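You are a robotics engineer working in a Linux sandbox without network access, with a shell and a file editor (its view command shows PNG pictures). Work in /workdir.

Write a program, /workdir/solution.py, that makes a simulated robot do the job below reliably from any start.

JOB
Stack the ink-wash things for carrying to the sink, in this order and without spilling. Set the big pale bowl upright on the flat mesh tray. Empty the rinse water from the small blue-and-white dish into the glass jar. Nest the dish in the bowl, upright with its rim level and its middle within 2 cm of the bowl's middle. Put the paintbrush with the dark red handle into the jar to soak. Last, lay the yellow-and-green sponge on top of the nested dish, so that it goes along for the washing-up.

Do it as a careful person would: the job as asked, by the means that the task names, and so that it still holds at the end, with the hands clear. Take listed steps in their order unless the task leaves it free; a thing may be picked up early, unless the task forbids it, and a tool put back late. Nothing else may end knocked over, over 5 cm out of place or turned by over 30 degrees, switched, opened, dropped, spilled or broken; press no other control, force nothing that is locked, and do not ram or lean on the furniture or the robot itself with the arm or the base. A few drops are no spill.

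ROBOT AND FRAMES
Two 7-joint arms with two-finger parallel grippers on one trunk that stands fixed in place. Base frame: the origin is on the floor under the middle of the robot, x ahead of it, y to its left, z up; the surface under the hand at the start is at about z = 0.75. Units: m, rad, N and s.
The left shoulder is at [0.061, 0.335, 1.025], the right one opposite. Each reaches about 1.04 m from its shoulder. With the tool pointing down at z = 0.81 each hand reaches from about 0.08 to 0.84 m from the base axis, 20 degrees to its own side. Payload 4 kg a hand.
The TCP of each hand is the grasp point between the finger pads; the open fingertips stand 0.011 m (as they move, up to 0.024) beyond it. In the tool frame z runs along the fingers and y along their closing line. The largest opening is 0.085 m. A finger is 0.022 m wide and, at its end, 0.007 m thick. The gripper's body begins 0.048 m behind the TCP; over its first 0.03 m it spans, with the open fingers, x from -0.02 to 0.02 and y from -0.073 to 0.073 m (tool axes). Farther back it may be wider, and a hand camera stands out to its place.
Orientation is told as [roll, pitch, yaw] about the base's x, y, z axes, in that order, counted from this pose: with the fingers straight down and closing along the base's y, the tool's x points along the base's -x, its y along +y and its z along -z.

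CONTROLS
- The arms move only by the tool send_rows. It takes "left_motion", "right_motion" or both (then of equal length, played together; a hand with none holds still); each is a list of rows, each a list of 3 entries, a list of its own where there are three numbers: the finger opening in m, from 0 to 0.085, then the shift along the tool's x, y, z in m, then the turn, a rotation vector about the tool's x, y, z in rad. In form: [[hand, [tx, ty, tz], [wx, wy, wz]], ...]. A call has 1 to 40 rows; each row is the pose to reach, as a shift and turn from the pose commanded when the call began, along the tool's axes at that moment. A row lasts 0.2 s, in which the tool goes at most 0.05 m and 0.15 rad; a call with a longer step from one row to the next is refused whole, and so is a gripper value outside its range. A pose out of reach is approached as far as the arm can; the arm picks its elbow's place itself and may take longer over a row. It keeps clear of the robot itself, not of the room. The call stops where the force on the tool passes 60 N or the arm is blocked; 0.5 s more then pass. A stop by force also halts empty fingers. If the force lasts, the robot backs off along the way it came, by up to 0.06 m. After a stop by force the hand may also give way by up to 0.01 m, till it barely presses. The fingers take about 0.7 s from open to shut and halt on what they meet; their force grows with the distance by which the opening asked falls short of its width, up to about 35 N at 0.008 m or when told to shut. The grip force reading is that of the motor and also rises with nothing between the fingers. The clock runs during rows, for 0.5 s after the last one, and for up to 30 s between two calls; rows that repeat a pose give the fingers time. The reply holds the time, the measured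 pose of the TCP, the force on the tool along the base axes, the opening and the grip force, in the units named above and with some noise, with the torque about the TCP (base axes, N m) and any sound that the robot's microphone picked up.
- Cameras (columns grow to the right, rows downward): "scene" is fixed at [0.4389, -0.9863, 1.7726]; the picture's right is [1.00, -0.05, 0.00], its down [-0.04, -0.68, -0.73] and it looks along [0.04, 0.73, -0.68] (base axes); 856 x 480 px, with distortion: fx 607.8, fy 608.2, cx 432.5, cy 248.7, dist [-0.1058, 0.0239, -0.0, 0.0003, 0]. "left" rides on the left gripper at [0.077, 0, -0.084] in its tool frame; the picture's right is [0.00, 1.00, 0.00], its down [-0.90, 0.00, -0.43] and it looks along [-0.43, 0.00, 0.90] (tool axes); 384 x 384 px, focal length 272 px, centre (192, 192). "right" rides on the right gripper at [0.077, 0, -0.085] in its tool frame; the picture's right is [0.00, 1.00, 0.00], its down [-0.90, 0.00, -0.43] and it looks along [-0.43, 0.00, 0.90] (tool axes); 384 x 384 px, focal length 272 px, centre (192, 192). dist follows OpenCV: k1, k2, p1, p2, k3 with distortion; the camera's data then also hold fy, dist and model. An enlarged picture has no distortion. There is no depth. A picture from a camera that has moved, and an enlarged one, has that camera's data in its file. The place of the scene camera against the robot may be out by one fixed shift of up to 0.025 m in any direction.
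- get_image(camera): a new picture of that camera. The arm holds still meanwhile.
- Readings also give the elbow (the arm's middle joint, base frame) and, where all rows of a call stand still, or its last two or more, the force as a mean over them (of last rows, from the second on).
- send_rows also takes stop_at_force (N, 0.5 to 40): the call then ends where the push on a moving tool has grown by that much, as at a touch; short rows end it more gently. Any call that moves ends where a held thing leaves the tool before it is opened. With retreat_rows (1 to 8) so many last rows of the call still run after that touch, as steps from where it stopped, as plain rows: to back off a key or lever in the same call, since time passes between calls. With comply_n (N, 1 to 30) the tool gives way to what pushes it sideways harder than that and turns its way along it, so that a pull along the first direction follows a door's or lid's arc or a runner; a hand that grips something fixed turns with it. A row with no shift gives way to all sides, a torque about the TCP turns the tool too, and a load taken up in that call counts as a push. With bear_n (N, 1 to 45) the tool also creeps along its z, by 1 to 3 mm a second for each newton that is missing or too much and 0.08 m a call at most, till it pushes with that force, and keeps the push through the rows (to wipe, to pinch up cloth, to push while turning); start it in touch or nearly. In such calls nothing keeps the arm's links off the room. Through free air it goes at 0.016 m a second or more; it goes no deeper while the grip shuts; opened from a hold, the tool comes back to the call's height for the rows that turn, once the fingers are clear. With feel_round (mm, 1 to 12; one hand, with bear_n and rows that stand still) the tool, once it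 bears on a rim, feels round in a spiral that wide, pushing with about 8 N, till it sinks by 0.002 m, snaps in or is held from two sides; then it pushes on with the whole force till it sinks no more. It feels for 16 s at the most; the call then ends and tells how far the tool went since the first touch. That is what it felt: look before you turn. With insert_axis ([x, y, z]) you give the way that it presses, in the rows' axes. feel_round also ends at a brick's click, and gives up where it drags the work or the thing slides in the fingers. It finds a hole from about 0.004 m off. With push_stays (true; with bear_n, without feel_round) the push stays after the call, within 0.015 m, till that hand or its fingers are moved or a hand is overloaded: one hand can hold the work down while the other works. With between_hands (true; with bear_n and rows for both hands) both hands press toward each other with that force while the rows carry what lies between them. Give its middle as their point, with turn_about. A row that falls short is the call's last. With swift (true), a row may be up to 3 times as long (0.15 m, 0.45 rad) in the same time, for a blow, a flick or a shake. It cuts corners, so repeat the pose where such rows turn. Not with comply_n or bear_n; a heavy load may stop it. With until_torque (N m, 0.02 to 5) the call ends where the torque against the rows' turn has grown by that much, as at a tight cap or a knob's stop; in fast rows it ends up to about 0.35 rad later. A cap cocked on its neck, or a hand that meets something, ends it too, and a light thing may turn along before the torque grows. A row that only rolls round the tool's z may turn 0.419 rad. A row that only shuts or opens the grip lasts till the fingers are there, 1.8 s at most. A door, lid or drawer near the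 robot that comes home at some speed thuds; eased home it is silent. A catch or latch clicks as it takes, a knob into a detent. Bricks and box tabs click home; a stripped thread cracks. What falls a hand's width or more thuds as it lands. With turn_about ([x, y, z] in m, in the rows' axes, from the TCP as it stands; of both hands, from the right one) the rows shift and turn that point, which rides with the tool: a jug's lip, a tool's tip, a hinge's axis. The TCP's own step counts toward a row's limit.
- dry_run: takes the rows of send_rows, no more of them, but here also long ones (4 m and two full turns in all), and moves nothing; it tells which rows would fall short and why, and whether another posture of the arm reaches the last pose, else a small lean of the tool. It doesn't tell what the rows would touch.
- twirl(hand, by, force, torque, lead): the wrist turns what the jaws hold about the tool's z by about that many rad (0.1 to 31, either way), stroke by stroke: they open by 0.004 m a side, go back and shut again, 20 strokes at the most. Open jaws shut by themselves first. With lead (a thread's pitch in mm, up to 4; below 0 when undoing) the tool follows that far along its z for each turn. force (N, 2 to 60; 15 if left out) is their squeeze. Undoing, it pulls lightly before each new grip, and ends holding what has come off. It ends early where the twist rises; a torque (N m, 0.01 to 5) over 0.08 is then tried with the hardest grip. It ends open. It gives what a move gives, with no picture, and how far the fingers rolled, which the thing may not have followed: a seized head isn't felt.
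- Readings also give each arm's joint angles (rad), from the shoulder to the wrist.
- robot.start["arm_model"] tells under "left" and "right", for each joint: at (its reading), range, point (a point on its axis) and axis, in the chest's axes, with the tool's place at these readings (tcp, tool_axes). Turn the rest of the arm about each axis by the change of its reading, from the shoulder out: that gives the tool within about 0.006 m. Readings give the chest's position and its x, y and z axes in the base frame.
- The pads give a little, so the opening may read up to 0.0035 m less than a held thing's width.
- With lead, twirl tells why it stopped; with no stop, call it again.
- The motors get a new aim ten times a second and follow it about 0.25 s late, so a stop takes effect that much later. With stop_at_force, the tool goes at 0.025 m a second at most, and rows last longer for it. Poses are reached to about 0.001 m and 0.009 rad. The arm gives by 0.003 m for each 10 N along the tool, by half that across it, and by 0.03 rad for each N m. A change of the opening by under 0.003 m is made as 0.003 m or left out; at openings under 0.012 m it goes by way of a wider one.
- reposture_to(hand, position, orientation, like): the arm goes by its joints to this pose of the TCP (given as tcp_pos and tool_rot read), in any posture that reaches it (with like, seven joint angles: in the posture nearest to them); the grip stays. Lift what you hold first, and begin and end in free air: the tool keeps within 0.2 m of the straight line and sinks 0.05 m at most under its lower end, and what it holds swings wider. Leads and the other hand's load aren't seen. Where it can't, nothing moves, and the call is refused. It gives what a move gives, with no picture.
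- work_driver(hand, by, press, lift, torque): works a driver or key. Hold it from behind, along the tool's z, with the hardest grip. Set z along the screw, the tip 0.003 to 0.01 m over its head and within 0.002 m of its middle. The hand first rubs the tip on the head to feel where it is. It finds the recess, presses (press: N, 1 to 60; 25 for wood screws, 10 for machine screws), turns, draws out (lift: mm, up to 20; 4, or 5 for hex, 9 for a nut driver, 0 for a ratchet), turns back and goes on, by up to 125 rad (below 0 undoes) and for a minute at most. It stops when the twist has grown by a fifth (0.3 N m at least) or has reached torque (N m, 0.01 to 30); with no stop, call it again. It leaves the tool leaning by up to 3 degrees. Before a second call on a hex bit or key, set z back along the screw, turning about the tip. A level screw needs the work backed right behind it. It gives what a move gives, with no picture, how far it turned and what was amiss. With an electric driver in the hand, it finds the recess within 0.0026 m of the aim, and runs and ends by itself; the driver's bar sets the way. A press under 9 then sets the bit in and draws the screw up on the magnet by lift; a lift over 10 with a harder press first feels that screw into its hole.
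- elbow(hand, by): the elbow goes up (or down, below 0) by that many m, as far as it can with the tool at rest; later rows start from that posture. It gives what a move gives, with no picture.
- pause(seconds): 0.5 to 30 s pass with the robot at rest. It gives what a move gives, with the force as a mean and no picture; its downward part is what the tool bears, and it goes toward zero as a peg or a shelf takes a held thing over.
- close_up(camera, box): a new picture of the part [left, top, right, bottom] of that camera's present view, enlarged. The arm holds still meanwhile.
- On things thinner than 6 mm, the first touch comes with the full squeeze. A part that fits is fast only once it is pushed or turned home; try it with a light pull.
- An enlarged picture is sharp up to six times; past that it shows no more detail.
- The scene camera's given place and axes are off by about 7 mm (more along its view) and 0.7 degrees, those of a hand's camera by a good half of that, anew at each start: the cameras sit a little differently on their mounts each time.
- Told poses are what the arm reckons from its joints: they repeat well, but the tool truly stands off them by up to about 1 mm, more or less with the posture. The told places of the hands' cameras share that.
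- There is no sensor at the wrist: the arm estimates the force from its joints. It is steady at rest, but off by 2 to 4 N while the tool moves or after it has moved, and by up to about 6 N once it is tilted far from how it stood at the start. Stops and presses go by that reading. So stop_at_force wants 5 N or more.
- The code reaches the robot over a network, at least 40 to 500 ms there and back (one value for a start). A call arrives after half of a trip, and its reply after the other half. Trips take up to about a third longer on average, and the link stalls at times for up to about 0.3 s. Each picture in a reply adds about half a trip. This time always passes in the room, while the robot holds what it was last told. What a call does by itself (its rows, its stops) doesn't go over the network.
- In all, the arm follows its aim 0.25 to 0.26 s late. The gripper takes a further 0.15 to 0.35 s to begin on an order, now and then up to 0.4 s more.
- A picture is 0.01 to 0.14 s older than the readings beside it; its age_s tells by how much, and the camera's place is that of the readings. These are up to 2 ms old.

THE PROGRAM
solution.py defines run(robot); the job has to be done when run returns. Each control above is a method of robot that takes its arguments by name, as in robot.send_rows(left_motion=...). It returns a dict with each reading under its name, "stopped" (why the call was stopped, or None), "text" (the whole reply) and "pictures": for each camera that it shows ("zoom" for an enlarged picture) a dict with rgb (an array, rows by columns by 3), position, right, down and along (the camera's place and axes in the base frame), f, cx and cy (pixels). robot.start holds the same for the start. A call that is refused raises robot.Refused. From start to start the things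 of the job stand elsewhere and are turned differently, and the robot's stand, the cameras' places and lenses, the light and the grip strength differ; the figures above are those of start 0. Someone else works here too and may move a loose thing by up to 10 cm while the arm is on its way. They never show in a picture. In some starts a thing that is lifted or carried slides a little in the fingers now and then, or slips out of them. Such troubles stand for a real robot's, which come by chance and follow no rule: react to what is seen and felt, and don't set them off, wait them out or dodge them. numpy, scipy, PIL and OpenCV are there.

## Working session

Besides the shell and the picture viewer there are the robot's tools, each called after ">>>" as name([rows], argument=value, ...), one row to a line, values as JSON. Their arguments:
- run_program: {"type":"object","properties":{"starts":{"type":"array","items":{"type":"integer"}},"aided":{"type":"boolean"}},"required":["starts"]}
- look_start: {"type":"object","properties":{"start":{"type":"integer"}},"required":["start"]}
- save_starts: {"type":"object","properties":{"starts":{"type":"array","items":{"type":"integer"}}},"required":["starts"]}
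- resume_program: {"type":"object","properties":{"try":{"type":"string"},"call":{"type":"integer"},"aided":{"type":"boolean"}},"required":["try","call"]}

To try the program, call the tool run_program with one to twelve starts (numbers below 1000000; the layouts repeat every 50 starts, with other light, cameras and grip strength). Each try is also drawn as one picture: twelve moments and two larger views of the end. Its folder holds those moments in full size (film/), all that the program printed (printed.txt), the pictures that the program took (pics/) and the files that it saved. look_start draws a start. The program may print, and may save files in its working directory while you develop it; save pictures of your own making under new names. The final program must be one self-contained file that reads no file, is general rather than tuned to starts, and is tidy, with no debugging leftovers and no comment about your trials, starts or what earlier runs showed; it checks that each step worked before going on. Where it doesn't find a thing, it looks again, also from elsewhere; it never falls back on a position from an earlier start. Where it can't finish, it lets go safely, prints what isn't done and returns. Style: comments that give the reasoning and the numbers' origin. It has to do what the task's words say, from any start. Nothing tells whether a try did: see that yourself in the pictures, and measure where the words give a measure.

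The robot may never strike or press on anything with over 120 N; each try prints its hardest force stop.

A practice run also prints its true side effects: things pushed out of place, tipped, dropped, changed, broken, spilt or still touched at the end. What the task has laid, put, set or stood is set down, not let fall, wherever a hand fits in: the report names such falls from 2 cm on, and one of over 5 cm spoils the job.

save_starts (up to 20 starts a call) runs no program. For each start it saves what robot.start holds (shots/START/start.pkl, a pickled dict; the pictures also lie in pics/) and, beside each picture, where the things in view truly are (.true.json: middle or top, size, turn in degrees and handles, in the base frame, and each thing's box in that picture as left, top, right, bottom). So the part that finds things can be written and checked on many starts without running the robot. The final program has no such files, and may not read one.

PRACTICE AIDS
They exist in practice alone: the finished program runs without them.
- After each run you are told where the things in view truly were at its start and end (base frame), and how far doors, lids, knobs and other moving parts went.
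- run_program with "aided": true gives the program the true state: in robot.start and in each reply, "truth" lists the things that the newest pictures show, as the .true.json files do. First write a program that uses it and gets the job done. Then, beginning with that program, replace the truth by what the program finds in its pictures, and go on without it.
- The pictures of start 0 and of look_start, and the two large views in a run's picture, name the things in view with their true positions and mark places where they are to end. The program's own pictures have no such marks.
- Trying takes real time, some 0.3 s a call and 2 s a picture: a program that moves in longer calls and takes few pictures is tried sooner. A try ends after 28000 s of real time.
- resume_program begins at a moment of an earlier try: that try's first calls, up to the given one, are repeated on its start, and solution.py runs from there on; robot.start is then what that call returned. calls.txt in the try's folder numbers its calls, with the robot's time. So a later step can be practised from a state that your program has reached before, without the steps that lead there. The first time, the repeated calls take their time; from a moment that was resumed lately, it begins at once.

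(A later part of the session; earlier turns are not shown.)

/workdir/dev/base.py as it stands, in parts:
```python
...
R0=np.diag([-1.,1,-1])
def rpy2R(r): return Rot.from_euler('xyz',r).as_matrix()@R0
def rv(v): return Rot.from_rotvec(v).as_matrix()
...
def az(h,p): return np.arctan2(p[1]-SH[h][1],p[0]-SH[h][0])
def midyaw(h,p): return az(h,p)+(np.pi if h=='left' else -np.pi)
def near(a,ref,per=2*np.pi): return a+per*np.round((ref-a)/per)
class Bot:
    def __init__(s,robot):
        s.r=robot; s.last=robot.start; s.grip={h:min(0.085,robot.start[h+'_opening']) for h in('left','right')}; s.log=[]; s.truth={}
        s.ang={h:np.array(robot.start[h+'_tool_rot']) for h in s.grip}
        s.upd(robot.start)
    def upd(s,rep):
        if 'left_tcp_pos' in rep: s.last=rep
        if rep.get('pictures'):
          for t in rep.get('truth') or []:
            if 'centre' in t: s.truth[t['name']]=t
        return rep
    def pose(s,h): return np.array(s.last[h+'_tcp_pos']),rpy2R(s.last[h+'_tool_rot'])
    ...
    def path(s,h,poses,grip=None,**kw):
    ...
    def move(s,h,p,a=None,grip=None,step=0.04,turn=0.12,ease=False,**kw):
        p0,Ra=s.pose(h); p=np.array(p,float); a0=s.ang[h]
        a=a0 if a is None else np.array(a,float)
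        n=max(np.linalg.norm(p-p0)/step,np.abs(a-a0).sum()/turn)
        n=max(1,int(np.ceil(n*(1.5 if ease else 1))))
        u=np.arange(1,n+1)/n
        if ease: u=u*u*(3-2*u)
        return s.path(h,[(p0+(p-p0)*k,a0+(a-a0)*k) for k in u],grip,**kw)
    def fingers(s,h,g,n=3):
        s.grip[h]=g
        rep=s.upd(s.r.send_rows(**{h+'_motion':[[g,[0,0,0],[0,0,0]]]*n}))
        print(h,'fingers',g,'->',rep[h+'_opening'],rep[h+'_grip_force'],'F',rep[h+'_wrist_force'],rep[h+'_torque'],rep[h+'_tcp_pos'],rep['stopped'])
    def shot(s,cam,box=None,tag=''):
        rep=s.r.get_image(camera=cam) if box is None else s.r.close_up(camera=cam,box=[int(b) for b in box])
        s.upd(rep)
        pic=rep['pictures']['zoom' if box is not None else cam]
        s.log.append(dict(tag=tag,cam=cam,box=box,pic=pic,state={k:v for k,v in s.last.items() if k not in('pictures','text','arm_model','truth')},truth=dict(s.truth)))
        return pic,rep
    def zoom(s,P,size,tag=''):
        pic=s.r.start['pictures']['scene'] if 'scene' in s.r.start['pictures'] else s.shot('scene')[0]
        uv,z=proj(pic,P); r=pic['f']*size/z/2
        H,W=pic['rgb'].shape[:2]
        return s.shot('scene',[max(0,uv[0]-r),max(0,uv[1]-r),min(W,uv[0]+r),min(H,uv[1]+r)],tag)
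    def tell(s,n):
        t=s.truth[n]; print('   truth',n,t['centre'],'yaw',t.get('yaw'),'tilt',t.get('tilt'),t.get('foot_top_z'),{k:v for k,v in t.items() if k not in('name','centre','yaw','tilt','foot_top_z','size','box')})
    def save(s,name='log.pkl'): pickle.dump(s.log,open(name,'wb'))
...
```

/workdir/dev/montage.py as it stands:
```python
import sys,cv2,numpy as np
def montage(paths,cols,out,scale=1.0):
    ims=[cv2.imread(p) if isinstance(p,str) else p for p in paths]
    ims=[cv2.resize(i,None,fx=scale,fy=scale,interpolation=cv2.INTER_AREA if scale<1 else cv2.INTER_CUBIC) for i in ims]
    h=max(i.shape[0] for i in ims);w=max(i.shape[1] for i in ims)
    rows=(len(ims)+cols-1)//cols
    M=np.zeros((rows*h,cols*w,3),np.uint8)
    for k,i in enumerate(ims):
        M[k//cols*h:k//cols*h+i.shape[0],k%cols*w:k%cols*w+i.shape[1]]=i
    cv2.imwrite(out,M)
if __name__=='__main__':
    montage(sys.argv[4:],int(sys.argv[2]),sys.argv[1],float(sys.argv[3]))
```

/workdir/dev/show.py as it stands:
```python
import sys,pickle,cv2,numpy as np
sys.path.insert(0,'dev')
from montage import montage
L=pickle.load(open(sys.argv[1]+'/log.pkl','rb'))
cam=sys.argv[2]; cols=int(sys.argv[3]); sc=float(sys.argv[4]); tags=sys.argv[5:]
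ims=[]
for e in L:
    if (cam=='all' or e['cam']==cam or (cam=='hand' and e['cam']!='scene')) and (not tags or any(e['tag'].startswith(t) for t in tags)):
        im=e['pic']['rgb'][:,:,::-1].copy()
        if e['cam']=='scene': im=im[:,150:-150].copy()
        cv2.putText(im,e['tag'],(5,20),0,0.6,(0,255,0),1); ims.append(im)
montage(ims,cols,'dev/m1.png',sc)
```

View /workdir/dev/m1.png

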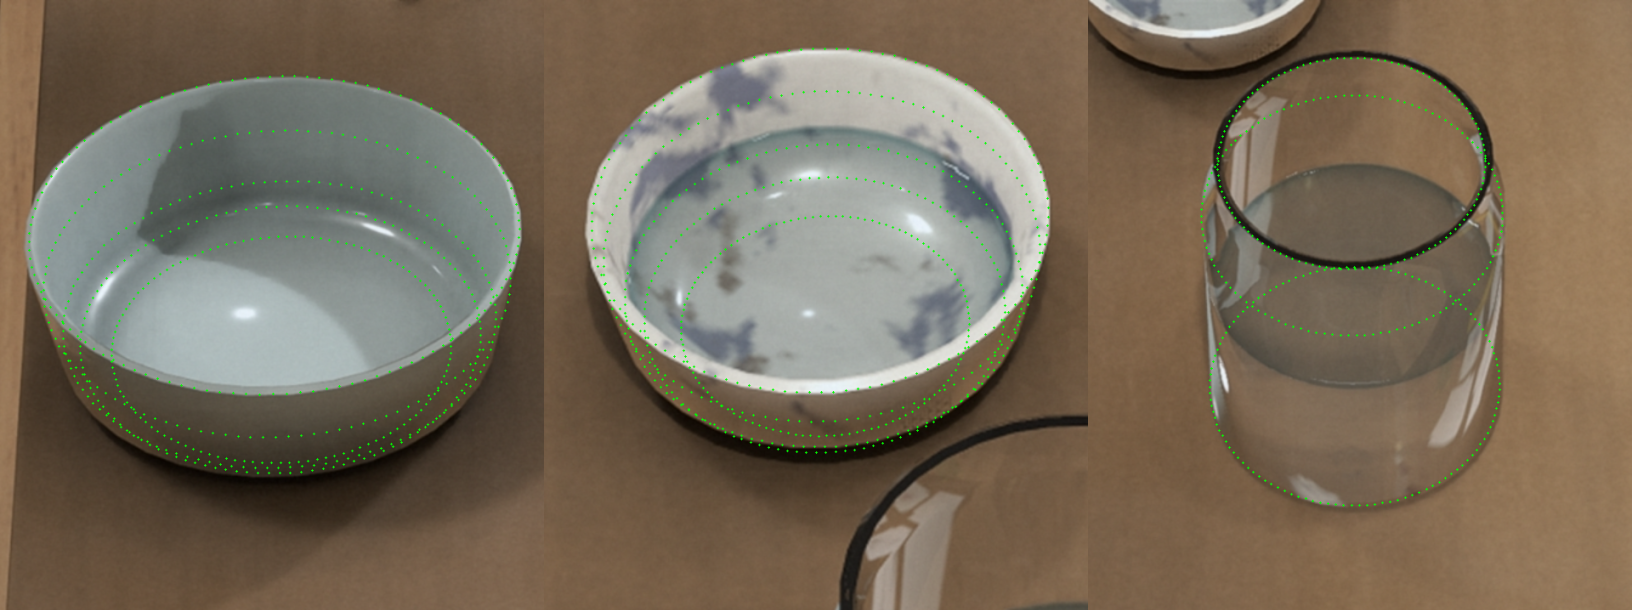

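```bash
cd /workdir; python3 - <<'E'
import re
s=open('dev/base.py').read()
s=s.replace("s.ang={h:np.array(robot.start[h+'_tool_rot']) for h in s.grip}","""s.ang={h:np.array(robot.start[h+'_tool_rot']) for h in s.grip}
        for h,sg in(('left',-1),('right',1)):
            s.ang[h][2]=near(s.ang[h][2],midyaw(h,robot.start[h+'_tcp_pos'])+sg*robot.start[h+'_joint angles'][6])""")
open('dev/base.py','w').write(s)
E
cat > dev/ex3.py <<'E'
PROF=np.array([(0.0375,0),(0.036,-0.009),(0.033,-0.019),(0.029,-0.024),(0.022,-0.027),(0,-0.027)])
def lip_height(th,ahead,clear=0.006):
    a=np.linspace(0,np.pi,40); rim=0.0335*np.stack([np.cos(a),np.sin(a),0*a],1)
    u=np.linspace(0,len(PROF)-1,40); pr=np.stack([np.interp(u,range(len(PROF)),PROF[:,k]) for k in(0,1)],1)
    for h in np.arange(0.04,0.007,-0.0005):
        q=rim-[ahead,0,h]
        x=q[:,0]*np.cos(th)-q[:,2]*np.sin(th)+0.0375; z=q[:,0]*np.sin(th)+q[:,2]*np.cos(th)
        r=np.hypot(x,q[:,1])
        if np.hypot(r[:,None]-pr[:,0],z[:,None]-pr[:,1]).min()<clear: break
    return h
def run(robot):
    b=Bot(robot); T=b.truth
    try: job(b,T)
    finally: b.save()
def job(b,T):
    b.move('right',[0.42,-0.36,1.1],[0,0.3,-np.pi])
    c=np.array(T['water bowl']['centre']); tr=np.array(T['mesh tray']['centre'])
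    yaw=np.pi; roll=0.2
    ang=[roll,0,yaw]; R=rpy2R(ang); z=R[:,2]
    out=-np.array([z[0],z[1],0]); out/=np.linalg.norm(out)
    g=np.array([c[0],c[1],0.801])+out*0.0765+z*0.008
    b.move('left',g-z*0.1,ang,grip=0.04)
    b.move('left',g,step=0.02)
    b.fingers('left',0.0)
    b.move('left',g+[0,0,0.04],step=0.02)
    b.shot('left',tag='bowl held'); b.tell('water bowl')
    off=b.pose('left')[0]-np.array(T['water bowl']['centre'])
    b.move('left',[tr[0]+off[0],tr[1]+off[1],g[2]+0.04],ease=True)
    b.move('left',[tr[0]+off[0],tr[1]+off[1],g[2]],step=0.004,stop_at_force=5)
    b.fingers('left',0.03)
    b.move('left',b.pose('left')[0]-z*0.07)
    b.move('left',[0.4,0.45,1.0],[0,0,np.pi],grip=0.085)
    spot=c.copy(); spot[1]=min(spot[1],tr[1]-0.22)
    # dish
    c=np.array(T['ink dish']['centre']); jar=np.array(T['water jar']['centre'])
    lam=0.45
    yaw=az('right',jar)-np.pi/2
    g=np.array([c[0],c[1],0.773])
    ya=near(np.arctan2(*(jar-c)[1::-1])+np.pi/2,-2.2,np.pi)
    ya=near(np.arctan2(*(jar-c)[1::-1])+np.pi/4,-2.2,np.pi/2)
    b.move('right',g+[0,0,0.14],[0,lam,ya])
    b.move('right',g+[0,0,0.035])
    b.move('right',g,step=0.01)
    b.fingers('right',0.06)
    b.move('right',g+[0,0,0.11],step=0.02,ease=True)
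    b.shot('right',tag='dish held'); b.tell('ink dish')
    d=-np.array([np.cos(yaw),np.sin(yaw),0])
    def at(th):
        ahead=np.interp(th,[0.9,1.5],[0.010,0.0])
        lip=np.array([jar[0],jar[1],0.845+lip_height(th,ahead)])+d*ahead
        arm=0.0375*(d*np.cos(th)-np.array([0,0,1])*np.sin(th))+0.004*(np.array([0,0,1])*np.cos(th)+d*np.sin(th))
        return lip-arm,np.array([0,lam-th,yaw])
    print([(round(t,1),round(lip_height(t,0.01),4)) for t in np.arange(0,1.8,0.2)])
    b.move('right',at(0)[0]+[0,0,0.005],at(0)[1],step=0.02,ease=True)
    b.move('right',*at(0))
    b.shot('right',tag='dish over'); b.tell('ink dish')
    for a0,a1 in [(0,0.5),(0.5,0.75),(0.75,1.0),(1.0,1.25),(1.25,1.8)]:
        b.path('right',[at(t) for t in np.arange(a0+0.05,a1+0.01,0.05)])
        b.zoom(jar+[0,0,0.04],0.17,'pour'); b.tell('ink dish')
        b.shot('right',tag='pouring')
    b.upd(b.r.pause(seconds=1.5))
    b.path('right',[at(t) for t in np.linspace(1.7,0,15)])
    b.shot('right',tag='dish empty'); b.tell('ink dish')
    b.move('right',[spot[0],spot[1],0.885],[0,lam,-2.0])
    b.move('right',[spot[0],spot[1],0.79])
    b.move('right',[spot[0],spot[1],0.76],step=0.004,stop_at_force=5)
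    b.fingers('right',0.085)
    b.move('right',[spot[0],spot[1],0.9])
    b.move('right',[0.4,-0.3,1.05])
    b.zoom(jar+[0,0,0.0],0.2,'after'); b.tell('ink dish')
    # nest
    g=np.array([spot[0],spot[1],0.773])
    b.move('left',g+[0,0,0.1],[0,0.1,np.pi])
    b.move('left',g,step=0.02); b.fingers('left',0.06)
    b.move('left',g+[0,0,0.085]); b.shot('left',tag='dish held'); b.tell('ink dish')
    b.move('left',[tr[0],tr[1],0.858]); b.shot('left',tag='dish over bowl')
    b.move('left',[tr[0],tr[1],0.78],step=0.004,stop_at_force=5)
    b.zoom(tr+[0,0,0.04],0.25,'nest')
    b.fingers('left',0.085)
    b.move('left',[tr[0],tr[1],0.93]); b.shot('left',tag='nested'); b.tell('ink dish'); b.tell('water bowl')
    # brush
    c=np.array(T['wash brush']['centre']); by=np.radians(T['wash brush']['yaw'])
    u=np.array([np.cos(by),np.sin(by),0])
    g=c-u*0.035
    yaw=near(by+np.pi,midyaw('right',g)); al=0.3
    z=rpy2R([0,al,yaw])[:,2]
    b.move('right',g+[0,0,0.17],[0,al,yaw],grip=0.03); b.shot('right',tag='brush pre')
    g[2]=0.754
    b.move('right',g-z*0.04)
    b.move('right',g-z*0.012,step=0.004,stop_at_force=6)
    b.move('right',b.pose('right')[0]+[0,0,0.002])
    b.fingers('right',0.0); b.shot('right',tag='brush gripped');b.tell('wash brush')
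    R=b.pose('right')[1]; tip=R.T@(c+u*0.095-b.pose('right')[0]); print('tip in hand',tip)
    b.move('right',b.pose('right')[0]+[0,0,0.2]); b.shot('right',tag='brush held');b.tell('wash brush')
    yaw=az('right',jar)-np.pi/2; d=-np.array([np.cos(yaw),np.sin(yaw),0])
    ang=[0,al-1.22,yaw]; R=rpy2R(ang)
    b.move('right',np.array([jar[0],jar[1],0.87])-R@tip,ang); b.shot('right',tag='brush over');b.tell('wash brush')
    b.move('right',np.array([jar[0],jar[1],0.84])-R@tip-d*0.012)
    b.move('right',np.array([jar[0],jar[1],0.762])+d*0.018-R@tip,step=0.01); b.shot('right',tag='brush in');b.tell('wash brush')
    b.zoom(jar+[0,0,0.06],0.28,'brush in')
    b.fingers('right',0.04)
    b.zoom(jar+[0,0,0.06],0.28,'brush free');b.tell('wash brush')
    b.move('right',b.pose('right')[0]-R[:,2]*0.08); b.shot('right',tag='brush left');b.tell('wash brush')
    b.move('right',b.pose('right')[0]+[0,0,0.12])
    # sponge
    c=np.array(T['sponge']['centre']); K=np.array(T['sponge']['corners']); e=[K[1]-K[0],K[2]-K[1]]; e=max(e,key=np.linalg.norm)
    yaw=near(np.arctan2(e[1],e[0]),midyaw('right',c),np.pi)
    a=az('right',c); lean=0.3
    R=rv(np.array([np.sin(a),-np.cos(a),0])*lean)@rpy2R([0,0,yaw]); ang=Rot.from_matrix(R@R0).as_euler('xyz'); ang[2]=near(ang[2],yaw)
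    b.move('right',[0.6,-0.2,1.08],ang,grip=0.085)
    g=c+[0,0,0.008]
    b.move('right',g-R[:,2]*0.12,ang); b.shot('right',tag='sponge pre')
    b.move('right',g,step=0.02)
    for o in (0.06,0.055,0.05): b.fingers('right',o)
    b.shot('right',tag='sponge gripped'); b.tell('sponge')
    b.move('right',g+[0,0,0.04]-R[:,2]*0.02); b.shot('right',tag='sponge held'); b.tell('sponge')
    b.move('right',[0.62,0.05,0.85],[ang[0],ang[1],ang[2]])
    b.move('right',[spot[0],spot[1],0.80],[0,0,-np.pi/2])
    b.move('right',[spot[0],spot[1],0.75],step=0.004,stop_at_force=5); b.shot('right',tag='sponge down'); b.tell('sponge')
    b.fingers('right',0.085); b.move('right',[spot[0],spot[1],0.9]); b.shot('right',tag='sponge relay'); b.tell('sponge')
    b.move('right',[0.55,-0.3,1.1])
    c=np.array(T['sponge']['centre']); g=c+[0,0,0.008]
    b.move('left',g+[0,0,0.12],[0,0,np.pi/2]); b.move('left',g,step=0.02); b.fingers('left',0.052)
    b.move('left',g+[0,0,0.09]); b.move('left',[tr[0],tr[1],0.865]); b.shot('left',tag='sponge over')
    b.move('left',[tr[0],tr[1],0.8],step=0.004,stop_at_force=5); b.zoom(tr+[0,0,0.04],0.25,'sponge on'); b.tell('sponge')
    b.fingers('left',0.075); b.move('left',[tr[0],tr[1],0.95]); b.shot('left',tag='end'); b.tell('sponge'); b.tell('ink dish')
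E
cat dev/base.py dev/ex3.py > solution.py
```

```text
(no output)
```

>>> run_program(starts=[19], aided=true)

```text
start 19: the program ran to its end; ended at 160 s after 106 calls; force stops 0; side effects: none; picture: runs/004_start19/film.png
truly, at the start (base frame, m): water bowl middle [0.439, 0.227, 0.775], turned 106.0 degrees; mesh tray middle [0.394, 0.457, 0.758], turned 169.0 degrees; ink dish middle [0.368, 0.0, 0.763], turned 140.0 degrees; water jar middle [0.366, -0.176, 0.797], turned 160.0 degrees; water bowl top [0.439, 0.227, 0.754], turned 106.0 degrees; wash brush middle [0.456, -0.213, 0.754], turned 80.0 degrees; sponge middle [0.849, -0.269, 0.766]
truly, at the end (base frame, m): water bowl middle [0.394, 0.456, 0.792], turned 103.0 degrees; mesh tray middle [0.394, 0.457, 0.758], turned 169.0 degrees; ink dish middle [0.394, 0.457, 0.784], turned 161.0 degrees; water jar middle [0.366, -0.176, 0.797], turned 160.0 degrees; wash brush middle [0.375, -0.194, 0.836], turned 117.0 degrees; sponge middle [0.394, 0.456, 0.813]; sketchbook middle [0.676, 0.372, 0.761], turned -124.0 degrees; flower page middle [0.682, 0.373, 0.764], turned to -0.0 degrees (shut 0.0, open 184.0); sketchbook cover middle [0.68, 0.369, 0.751], turned to -0.0 degrees (shut 0.0, open 90.0); rubber stamp middle [0.74, -0.51, 0.839], turned -84.0 degrees; pink ink brush pen middle [0.754, 0.353, 0.769], turned 24.0 degrees; wash card middle [0.615, -0.07, 0.751], turned -88.0 degrees; eraser middle [0.62, 0.765, 0.756], turned -18.0 degrees; case of medium leads middle [0.713, 0.671, 0.753], turned -54.0 degrees
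truly, parts that move: flower page turns from 0 (shut) to 184 (open) degrees: -0 at the start, -0 to -0 on the way, -0 at the end; sketchbook cover turns from 0 (shut) to 90 (open) degrees: -0 at the start, -0 to -0 on the way, -0 at the end
.7763] None
right [0.439 0.227 0.9  ] [ 0.    0.   -1.57] err [ 0.0011 -0.0002  0.0001] 0.005 J [ 0.86  1.07 -0.42  0.62  0.36  1.5   0.48] F [-0.3, 0.3, -0.6] op 0.0852 0.2 t 139.1
   truth sponge [0.438, 0.224, 0.766] yaw None tilt None None {'corners': [[0.467, 0.179, 0.779], [0.468, 0.269, 0.779], [0.408, 0.269, 0.779], [0.407, 0.18, 0.779]], 'top_z': 0.782}
right [ 0.55 -0.3   1.1 ] [ 0.    0.   -1.57] err [-0.0016 -0.0008 -0.0002] 0.006 J [-0.22  0.47 -0.49  1.13  0.21  1.59  1.35] F [-0.5, 0.9, -1.2] op 0.0852 0.1 t 142.9
left [0.438 0.224 0.894] [0.   0.   1.57] err [-0.0003 -0.0009 -0.0005] 0.006 J [ 0.22  0.39 -0.07  1.91  0.04  0.84  1.26] F [-0.7, -1.0, -0.3] op 0.0848 0.0 t 146.3
left [0.438 0.224 0.774] [0.   0.   1.57] err [0.0007 0.0001 0.0008] 0.005 J [ 0.24  0.64 -0.04  2.03  0.04  0.47  1.27] F [-0.8, -1.5, 0.4] op 0.0848 0.2 t 148.1
left fingers 0.052 -> 0.054 5.1 F [-1.9, -0.1, 2.3] [0.19, -0.29, 0.04] [0.4388, 0.2241, 0.7756] None
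left [0.438 0.224 0.864] [0.   0.   1.57] err [-0.0005  0.0003 -0.0004] 0.002 J [ 0.23  0.44 -0.06  1.96  0.04  0.74  1.26] F [0.9, -0.7, -0.2] op 0.0536 5.1 t 151.1
left [0.394 0.457 0.865] [0.   0.   1.57] err [ 0.      0.0004 -0.0004] 0.002 J [-0.38  0.38 -0.01  2.07  0.    0.7   1.94] F [-1.5, 1.0, -0.6] op 0.0536 4.6 t 152.9
   TEXT ["stopped in row 15 (left hand): the force on the tool changed by as much as was asked; the commanded pose now lies on the row's line, as far along as the tool got"]
   STOP stopped in row 15 (left hand): the force on the tool changed by as much as was asked; the commanded pose now lies on the row's line, as far along as the tool got
left [0.394 0.457 0.8  ] [0.   0.   1.57] err [ 0.0012 -0.0002  0.0191] 0.006 J [-0.38  0.48 -0.02  2.12  0.02  0.54  1.92] F [-1.1, -1.4, 4.5] op 0.05 6.9 t 156.6
   truth sponge [0.394, 0.456, 0.812] yaw None tilt None None {'corners': [[0.424, 0.411, 0.8], [0.425, 0.5, 0.8], [0.364, 0.501, 0.8], [0.364, 0.412, 0.8]], 'top_z': 0.829}
left fingers 0.075 -> 0.0756 0.1 F [-0.4, 0.0, 0.5] [0.27, -0.04, 0.15] [0.3948, 0.4565, 0.8186] None
left [0.394 0.457 0.95 ] [0.   0.   1.57] err [ 0.0004  0.0003 -0.0006] 0.006 J [-0.4   0.24 -0.04  1.92  0.01  0.99  1.93] F [-2.4, -1.1, 2.7] op 0.0756 0.0 t 160.0
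   truth sponge [0.394, 0.456, 0.813] yaw None tilt None None {'corners': [[0.424, 0.411, 0.8], [0.424, 0.501, 0.8], [0.364, 0.501, 0.8], [0.364, 0.411, 0.8]], 'top_z': 0.829}
   truth ink dish [0.394, 0.457, 0.784] yaw 161.0 tilt 0 [0.771, 0.797] {}
```

```bash
cd /workdir; grep -v "TEXT\|STOP" runs/004_start19/printed.txt | sed 's/J \[[^]]*\]//' | cut -c1-200 | sed -n '19,22p;40,92p';  python3 dev/show.py runs/004_start19 scene 5 0.6; cp dev/m1.png dev/m2.png; python3 dev/show.py runs/004_start19 hand 6 0.7 pouring "dish e" "dish over b" nested brush "sponge h" "sponge o" end
```

```text
right [ 0.378 -0.201  0.878] [ 0.    0.45 -1.1 ] err [-0.0013 -0.0001  0.0008] 0.006  F [-0.9, 1.1, -1.6] op 0.0752 25.4 t 41.6
right [ 0.378 -0.201  0.874] [ 0.    0.45 -1.1 ] err [ 0.0003 -0.0001  0.0003] 0.004  F [-0.3, -0.2, -0.2] op 0.0752 25.6 t 42.5
   truth ink dish [0.379, -0.201, 0.863] yaw -148.0 tilt 0 [0.85, 0.876] {}
right [ 0.377 -0.198  0.876] [ 0.   -0.05 -1.1 ] err [0.0002 0.0001 0.0002] 0.005  F [0.8, -0.2, -2.3] op 0.0752 26.1 t 45.2
   truth ink dish [0.44, 0.227, 0.763] yaw 161.0 tilt 0 [0.75, 0.777] {}
left [0.439 0.227 0.873] [0.   0.1  3.14] err [-0.0005  0.     -0.0002] 0.007  F [-1.1, -0.1, 0.2] op 0.0852 0.0 t 75.2
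left [0.439 0.227 0.773] [0.   0.1  3.14] err [ 0.001  -0.0008 -0.0001] 0.004  F [0.0, -1.3, -0.1] op 0.0852 0.0 t 76.8
left fingers 0.06 -> 0.0752 25.9 F [-0.1, -1.9, 1.1] [0.31, 0.05, 0.22] [0.4399, 0.2263, 0.7732] None
left [0.439 0.227 0.858] [0.   0.1  3.14] err [0.     0.0008 0.0001] 0.005  F [-0.7, -1.0, 0.5] op 0.0752 26.0 t 79.6
   truth ink dish [0.439, 0.228, 0.848] yaw 161.0 tilt 0 [0.835, 0.862] {}
left [0.394 0.457 0.858] [0.   0.1  3.14] err [-0.0006 -0.0002 -0.0007] 0.005  F [0.1, -2.1, -0.6] op 0.0752 26.2 t 81.6
left [0.394 0.457 0.78 ] [0.   0.1  3.14] err [ 0.0006 -0.0002  0.0138] 0.002  F [-1.1, 1.0, 1.1] op 0.0752 26.0 t 86.1
left fingers 0.085 -> 0.0848 0.0 F [-2.9, -0.3, 0.4] [0.19, -0.37, 0.04] [0.394, 0.4575, 0.7938] None
left [0.394 0.457 0.93 ] [0.   0.1  3.14] err [-0.0003 -0.0011 -0.0005] 0.004  F [-0.6, -1.0, 0.7] op 0.0848 0.0 t 89.4
   truth ink dish [0.394, 0.457, 0.784] yaw 161.0 tilt 0 [0.771, 0.797] {}
   truth water bowl [0.394, 0.456, 0.792] yaw 103.0 tilt 0 [0.767, 0.817] {}
right [ 0.45  -0.247  0.924] [ 0.    0.3  -1.75] err [-0.0001 -0.      0.0001] 0.009  F [-2.1, -1.5, 0.4] op 0.0296 0.2 t 91.0
right [ 0.448 -0.259  0.792] [ 0.    0.3  -1.75] err [ 0.0003 -0.0004 -0.0004] 0.007  F [0.6, -0.4, 0.3] op 0.0296 0.0 t 92.7
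right [ 0.449 -0.251  0.765] [ 0.    0.3  -1.75] err [ 0.0002 -0.0029  0.0102] 0.002  F [-0.9, -1.3, 0.8] op 0.0296 0.1 t 94.6
right [ 0.45  -0.254  0.778] [ 0.    0.3  -1.75] err [-0.0002  0.      0.0001] 0.002  F [-0.9, -0.7, -1.2] op 0.0296 0.1 t 95.4
right fingers 0.0 -> 0.008 25.7 F [-0.8, -0.6, -1.3] [0.14, 0.02, -0.08] [0.4494, -0.2539, 0.7778] None
   truth wash brush [0.456, -0.213, 0.754] yaw 80.0 tilt 3 [0.75, 0.758] {}
tip in hand [ 0.12317196 -0.00055756  0.0632998 ]
right [ 0.449 -0.254  0.978] [ 0.    0.3  -1.75] err [0.0002 0.001  0.0005] 0.003  F [0.1, -1.2, -1.4] op 0.008 26.0 t 99.0
   truth wash brush [0.457, -0.212, 0.954] yaw 80.0 tilt 3 [0.95, 0.959] {}
right [ 0.377 -0.197  1.006] [ 0.   -0.92 -1.1 ] err [ 0.0001  0.0006 -0.    ] 0.004  F [4.4, 0.5, -1.0] op 0.008 25.8 t 103.0
   truth wash brush [0.381, -0.205, 0.959] yaw 118.0 tilt 70 [0.868, 1.05] {}
right [ 0.383 -0.208  0.976] [ 0.   -0.92 -1.1 ] err [-0.0002 -0.0014 -0.0009] 0.004  F [2.6, 1.5, -1.2] op 0.008 25.5 t 103.9
right [ 0.369 -0.181  0.898] [ 0.   -0.92 -1.1 ] err [-0.0001  0.0012 -0.0003] 0.007  F [2.9, -0.4, 0.1] op 0.008 26.1 t 106.5
   truth wash brush [0.373, -0.188, 0.851] yaw 117.0 tilt 70 [0.76, 0.942] {}
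right fingers 0.04 -> 0.0396 0.1 F [2.9, -0.4, 0.0] [0.19, 0.29, -0.08] [0.3692, -0.1803, 0.8983] None
   truth wash brush [0.375, -0.194, 0.836] yaw 117.0 tilt 57 [0.754, 0.918] {}
right [ 0.341 -0.123  0.947] [ 0.   -0.92 -1.1 ] err [ 0.0003 -0.0004  0.0003] 0.003  F [3.8, 0.5, -2.4] op 0.0396 0.1 t 110.0
   truth wash brush [0.375, -0.194, 0.836] yaw 117.0 tilt 57 [0.754, 0.918] {}
right [ 0.341 -0.124  1.067] [ 0.   -0.92 -1.1 ] err [ 0.0001 -0.0003  0.0001] 0.007  F [2.2, -0.3, -2.3] op 0.0396 0.0 t 111.4
right [ 0.6  -0.2   1.08] [ 0.11  0.28 -2.69] err [0.0008 0.0011 0.0012] 0.007  F [1.1, 0.2, -0.4] op 0.0852 0.0 t 117.0
right [ 0.814 -0.272  0.889] [ 0.11  0.28 -2.69] err [-0.0003  0.0013 -0.0003] 0.005  F [0.7, -0.7, -1.0] op 0.0852 0.1 t 119.2
right [ 0.849 -0.269  0.774] [ 0.11  0.28 -2.69] err [0.0004 0.0002 0.0003] 0.004  F [0.7, -0.5, -0.3] op 0.0852 0.1 t 121.1
right fingers 0.06 -> 0.0612 2.3 F [0.3, 0.0, 0.8] [0.46, -0.15, 0.12] [0.8491, -0.2686, 0.7744] None
right fingers 0.055 -> 0.0568 3.7 F [-0.1, -0.1, 1.3] [0.42, -0.17, 0.12] [0.849, -0.2691, 0.7749] None
right fingers 0.05 -> 0.0524 5.9 F [-0.5, -0.2, 2.6] [0.45, -0.02, 0.11] [0.849, -0.269, 0.7758] None
   truth sponge [0.85, -0.269, 0.766] yaw None tilt None None {'corners': [[0.903, -0.279, 0.779], [0.877, -0.223, 0.779], [0.797, -0.26, 0.753], [0.822, -0.315, 0.753]], 'top_z': 0.782}
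right [ 0.843 -0.269  0.833] [ 0.11  0.28 -2.69] err [-0.0004  0.0001 -0.0016] 0.004  F [1.5, -0.5, -1.3] op 0.0524 4.6 t 127.4
   truth sponge [0.844, -0.27, 0.821] yaw None tilt None None {'corners': [[0.897, -0.279, 0.808], [0.871, -0.224, 0.808], [0.791, -0.26, 0.808], [0.816, -0.316, 0.833]], 'top_z': 0.837}
right [0.62 0.05 0.85] [ 0.11  0.28 -2.69] err [ 0.0011 -0.0007  0.0001] 0.006  F [0.8, -0.8, -1.5] op 0.0524 4.8 t 130.2
right [0.439 0.227 0.8  ] [ 0.    0.   -1.57] err [0.0003 0.0001 0.0007] 0.008  F [0.1, -0.7, -0.6] op 0.0524 5.4 t 133.4
right [0.439 0.227 0.75 ] [ 0.    0.   -1.57] err [-0.0007  0.001   0.0263] 0.002  F [-1.1, 0.2, -0.1] op 0.0524 5.3 t 135.7
   truth sponge [0.438, 0.226, 0.769] yaw None tilt None None {'corners': [[0.467, 0.179, 0.76], [0.469, 0.269, 0.776], [0.408, 0.27, 0.778], [0.406, 0.181, 0.767]], 'top_z': 0.793}
right fingers 0.085 -> 0.0852 0.0 F [-0.8, 0.2, -1.5] [-0.02, -0.27, -0.01] [0.4381, 0.2276, 0.7763] None
right [0.439 0.227 0.9  ] [ 0.    0.   -1.57] err [ 0.0011 -0.0002  0.0001] 0.005  F [-0.3, 0.3, -0.6] op 0.0852 0.2 t 139.1
   truth sponge [0.438, 0.224, 0.766] yaw None tilt None None {'corners': [[0.467, 0.179, 0.779], [0.468, 0.269, 0.779], [0.408, 0.269, 0.779], [0.407, 0.18, 0.779]], 'top_z': 0.782}
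right [ 0.55 -0.3   1.1 ] [ 0.    0.   -1.57] err [-0.0016 -0.0008 -0.0002] 0.006  F [-0.5, 0.9, -1.2] op 0.0852 0.1 t 142.9
left [0.438 0.224 0.894] [0.   0.   1.57] err [-0.0003 -0.0009 -0.0005] 0.006  F [-0.7, -1.0, -0.3] op 0.0848 0.0 t 146.3
left [0.438 0.224 0.774] [0.   0.   1.57] err [0.0007 0.0001 0.0008] 0.005  F [-0.8, -1.5, 0.4] op 0.0848 0.2 t 148.1
left fingers 0.052 -> 0.054 5.1 F [-1.9, -0.1, 2.3] [0.19, -0.29, 0.04] [0.4388, 0.2241, 0.7756] None
left [0.438 0.224 0.864] [0.   0.   1.57] err [-0.0005  0.0003 -0.0004] 0.002  F [0.9, -0.7, -0.2] op 0.0536 5.1 t 151.1
left [0.394 0.457 0.865] [0.   0.   1.57] err [ 0.      0.0004 -0.0004] 0.002  F [-1.5, 1.0, -0.6] op 0.0536 4.6 t 152.9
```

View /workdir/dev/m2.png

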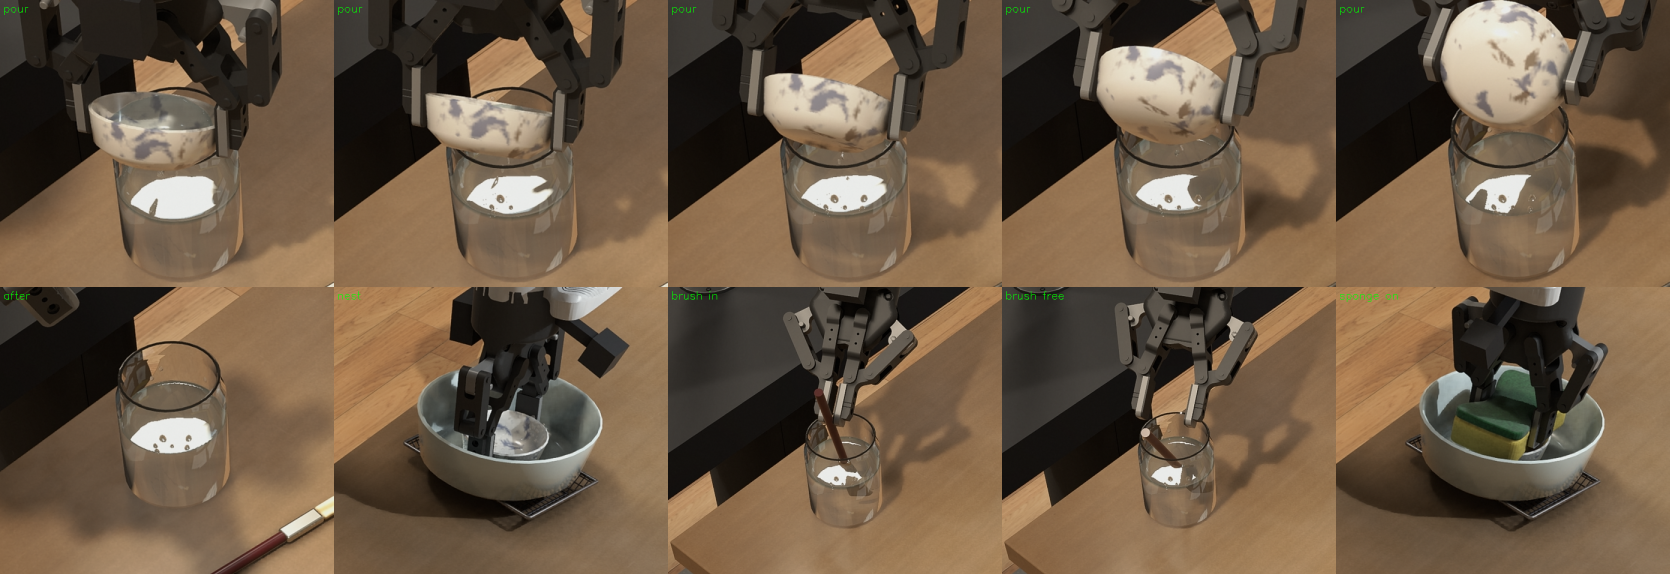

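View /workdir/dev/m1.png

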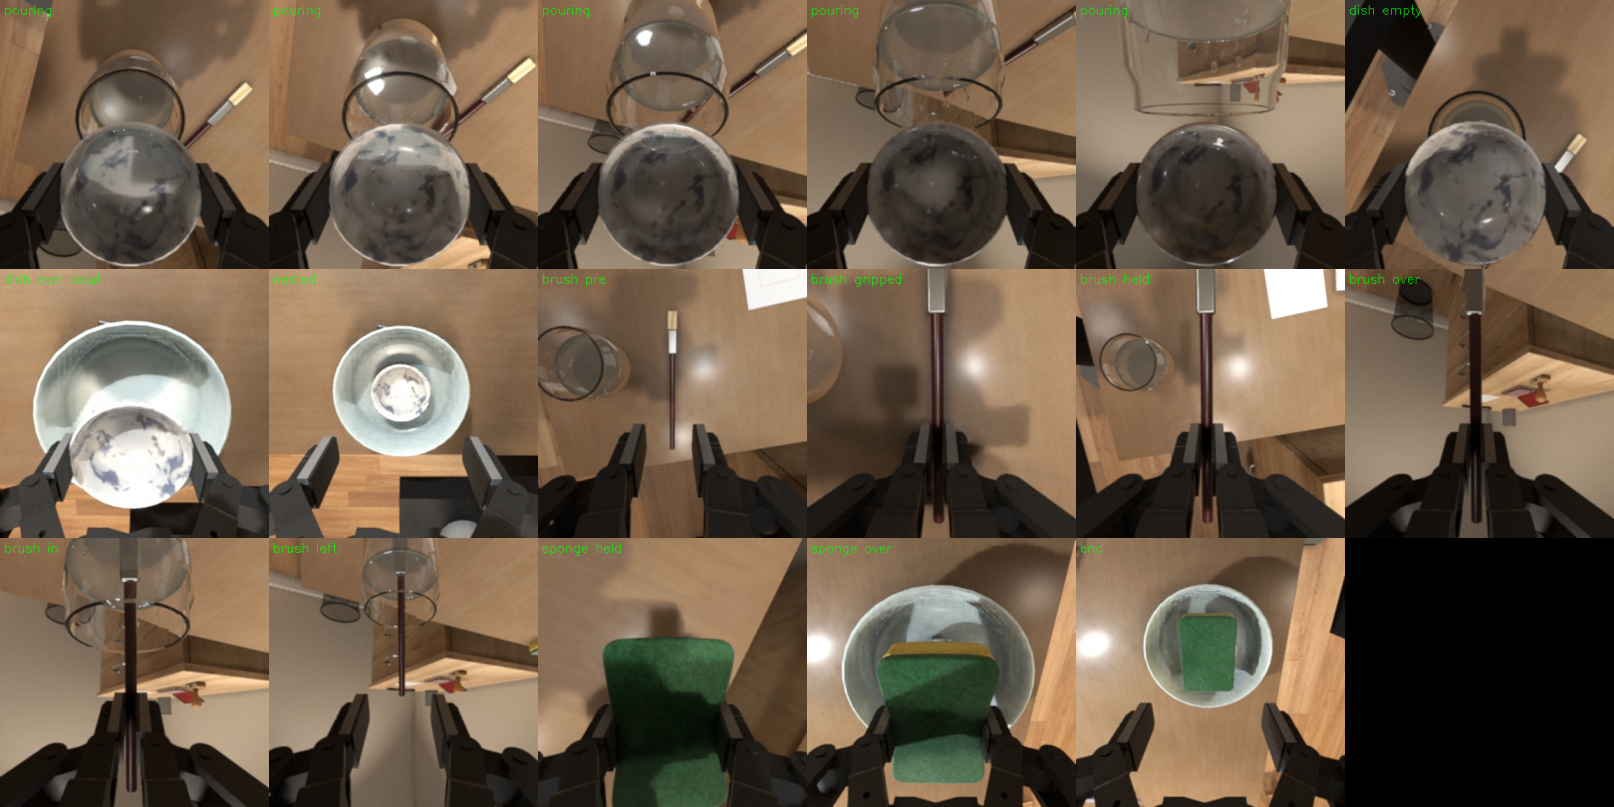

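```bash
cd /workdir; cat > dev/ex4.py <<'E'
def run(robot):
    b=Bot(robot); T=b.truth
    for c in ('left','right','scene'):
        b.log.append(dict(tag='start',cam=c,box=None,pic=robot.start['pictures'][c],state={k:v for k,v in robot.start.items() if k not in('pictures','text','arm_model','truth')},truth=dict(T)))
    try: job(b,T)
    finally: b.save()
def job(b,T):
    rng=np.random.default_rng(int(b.r.start['left_tcp_pos'][0]*1e4))
    def view(h,cam,pitch,yaw,tag):
        a=[0,pitch,yaw]; p=np.array(cam)-rpy2R(a)@[0.077,0,-0.084]
        b.move(h,p,a,step=0.048,turn=0.145); b.shot(h,tag=tag)
    view('left',[0.5,0.27,1.2],0.44,np.pi/2,'survey')
    view('left',[0.62,0.2,1.15],0.44,np.pi*0.85,'survey')
    view('left',[0.54,0.37,1.2],0.1,np.pi,'survey')
    view('right',[0.55,-0.25,1.2],0.44,-np.pi/2,'survey')
    view('right',[0.66,-0.22,1.2],0.44,-np.pi,'survey')
    view('right',[0.52,-0.22,1.2],0.1,-np.pi*1.1,'survey')
    def close(h,n,z,pitch=0.44,dy=0):
        c=np.array(T[n]['centre']); c[2]=z; c[:2]+=rng.uniform(-0.015,0.015,2)
        view(h,c,pitch,midyaw(h,c)+dy,n)
    close('left','mesh tray',1.0,dy=0.0,pitch=0.3); close('left','water bowl',1.03,pitch=0.3)
    b.move('left',[0.4,0.45,1.05])
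    close('right','water jar',1.05,dy=0.8); close('right','ink dish',0.99,dy=0.8)
    close('right','wash brush',1.0,dy=0.2); close('right','sponge',0.98)
    b.shot('scene',tag='end')
E
cat dev/base.py dev/ex4.py > solution.py
```

```text
(no output)
```

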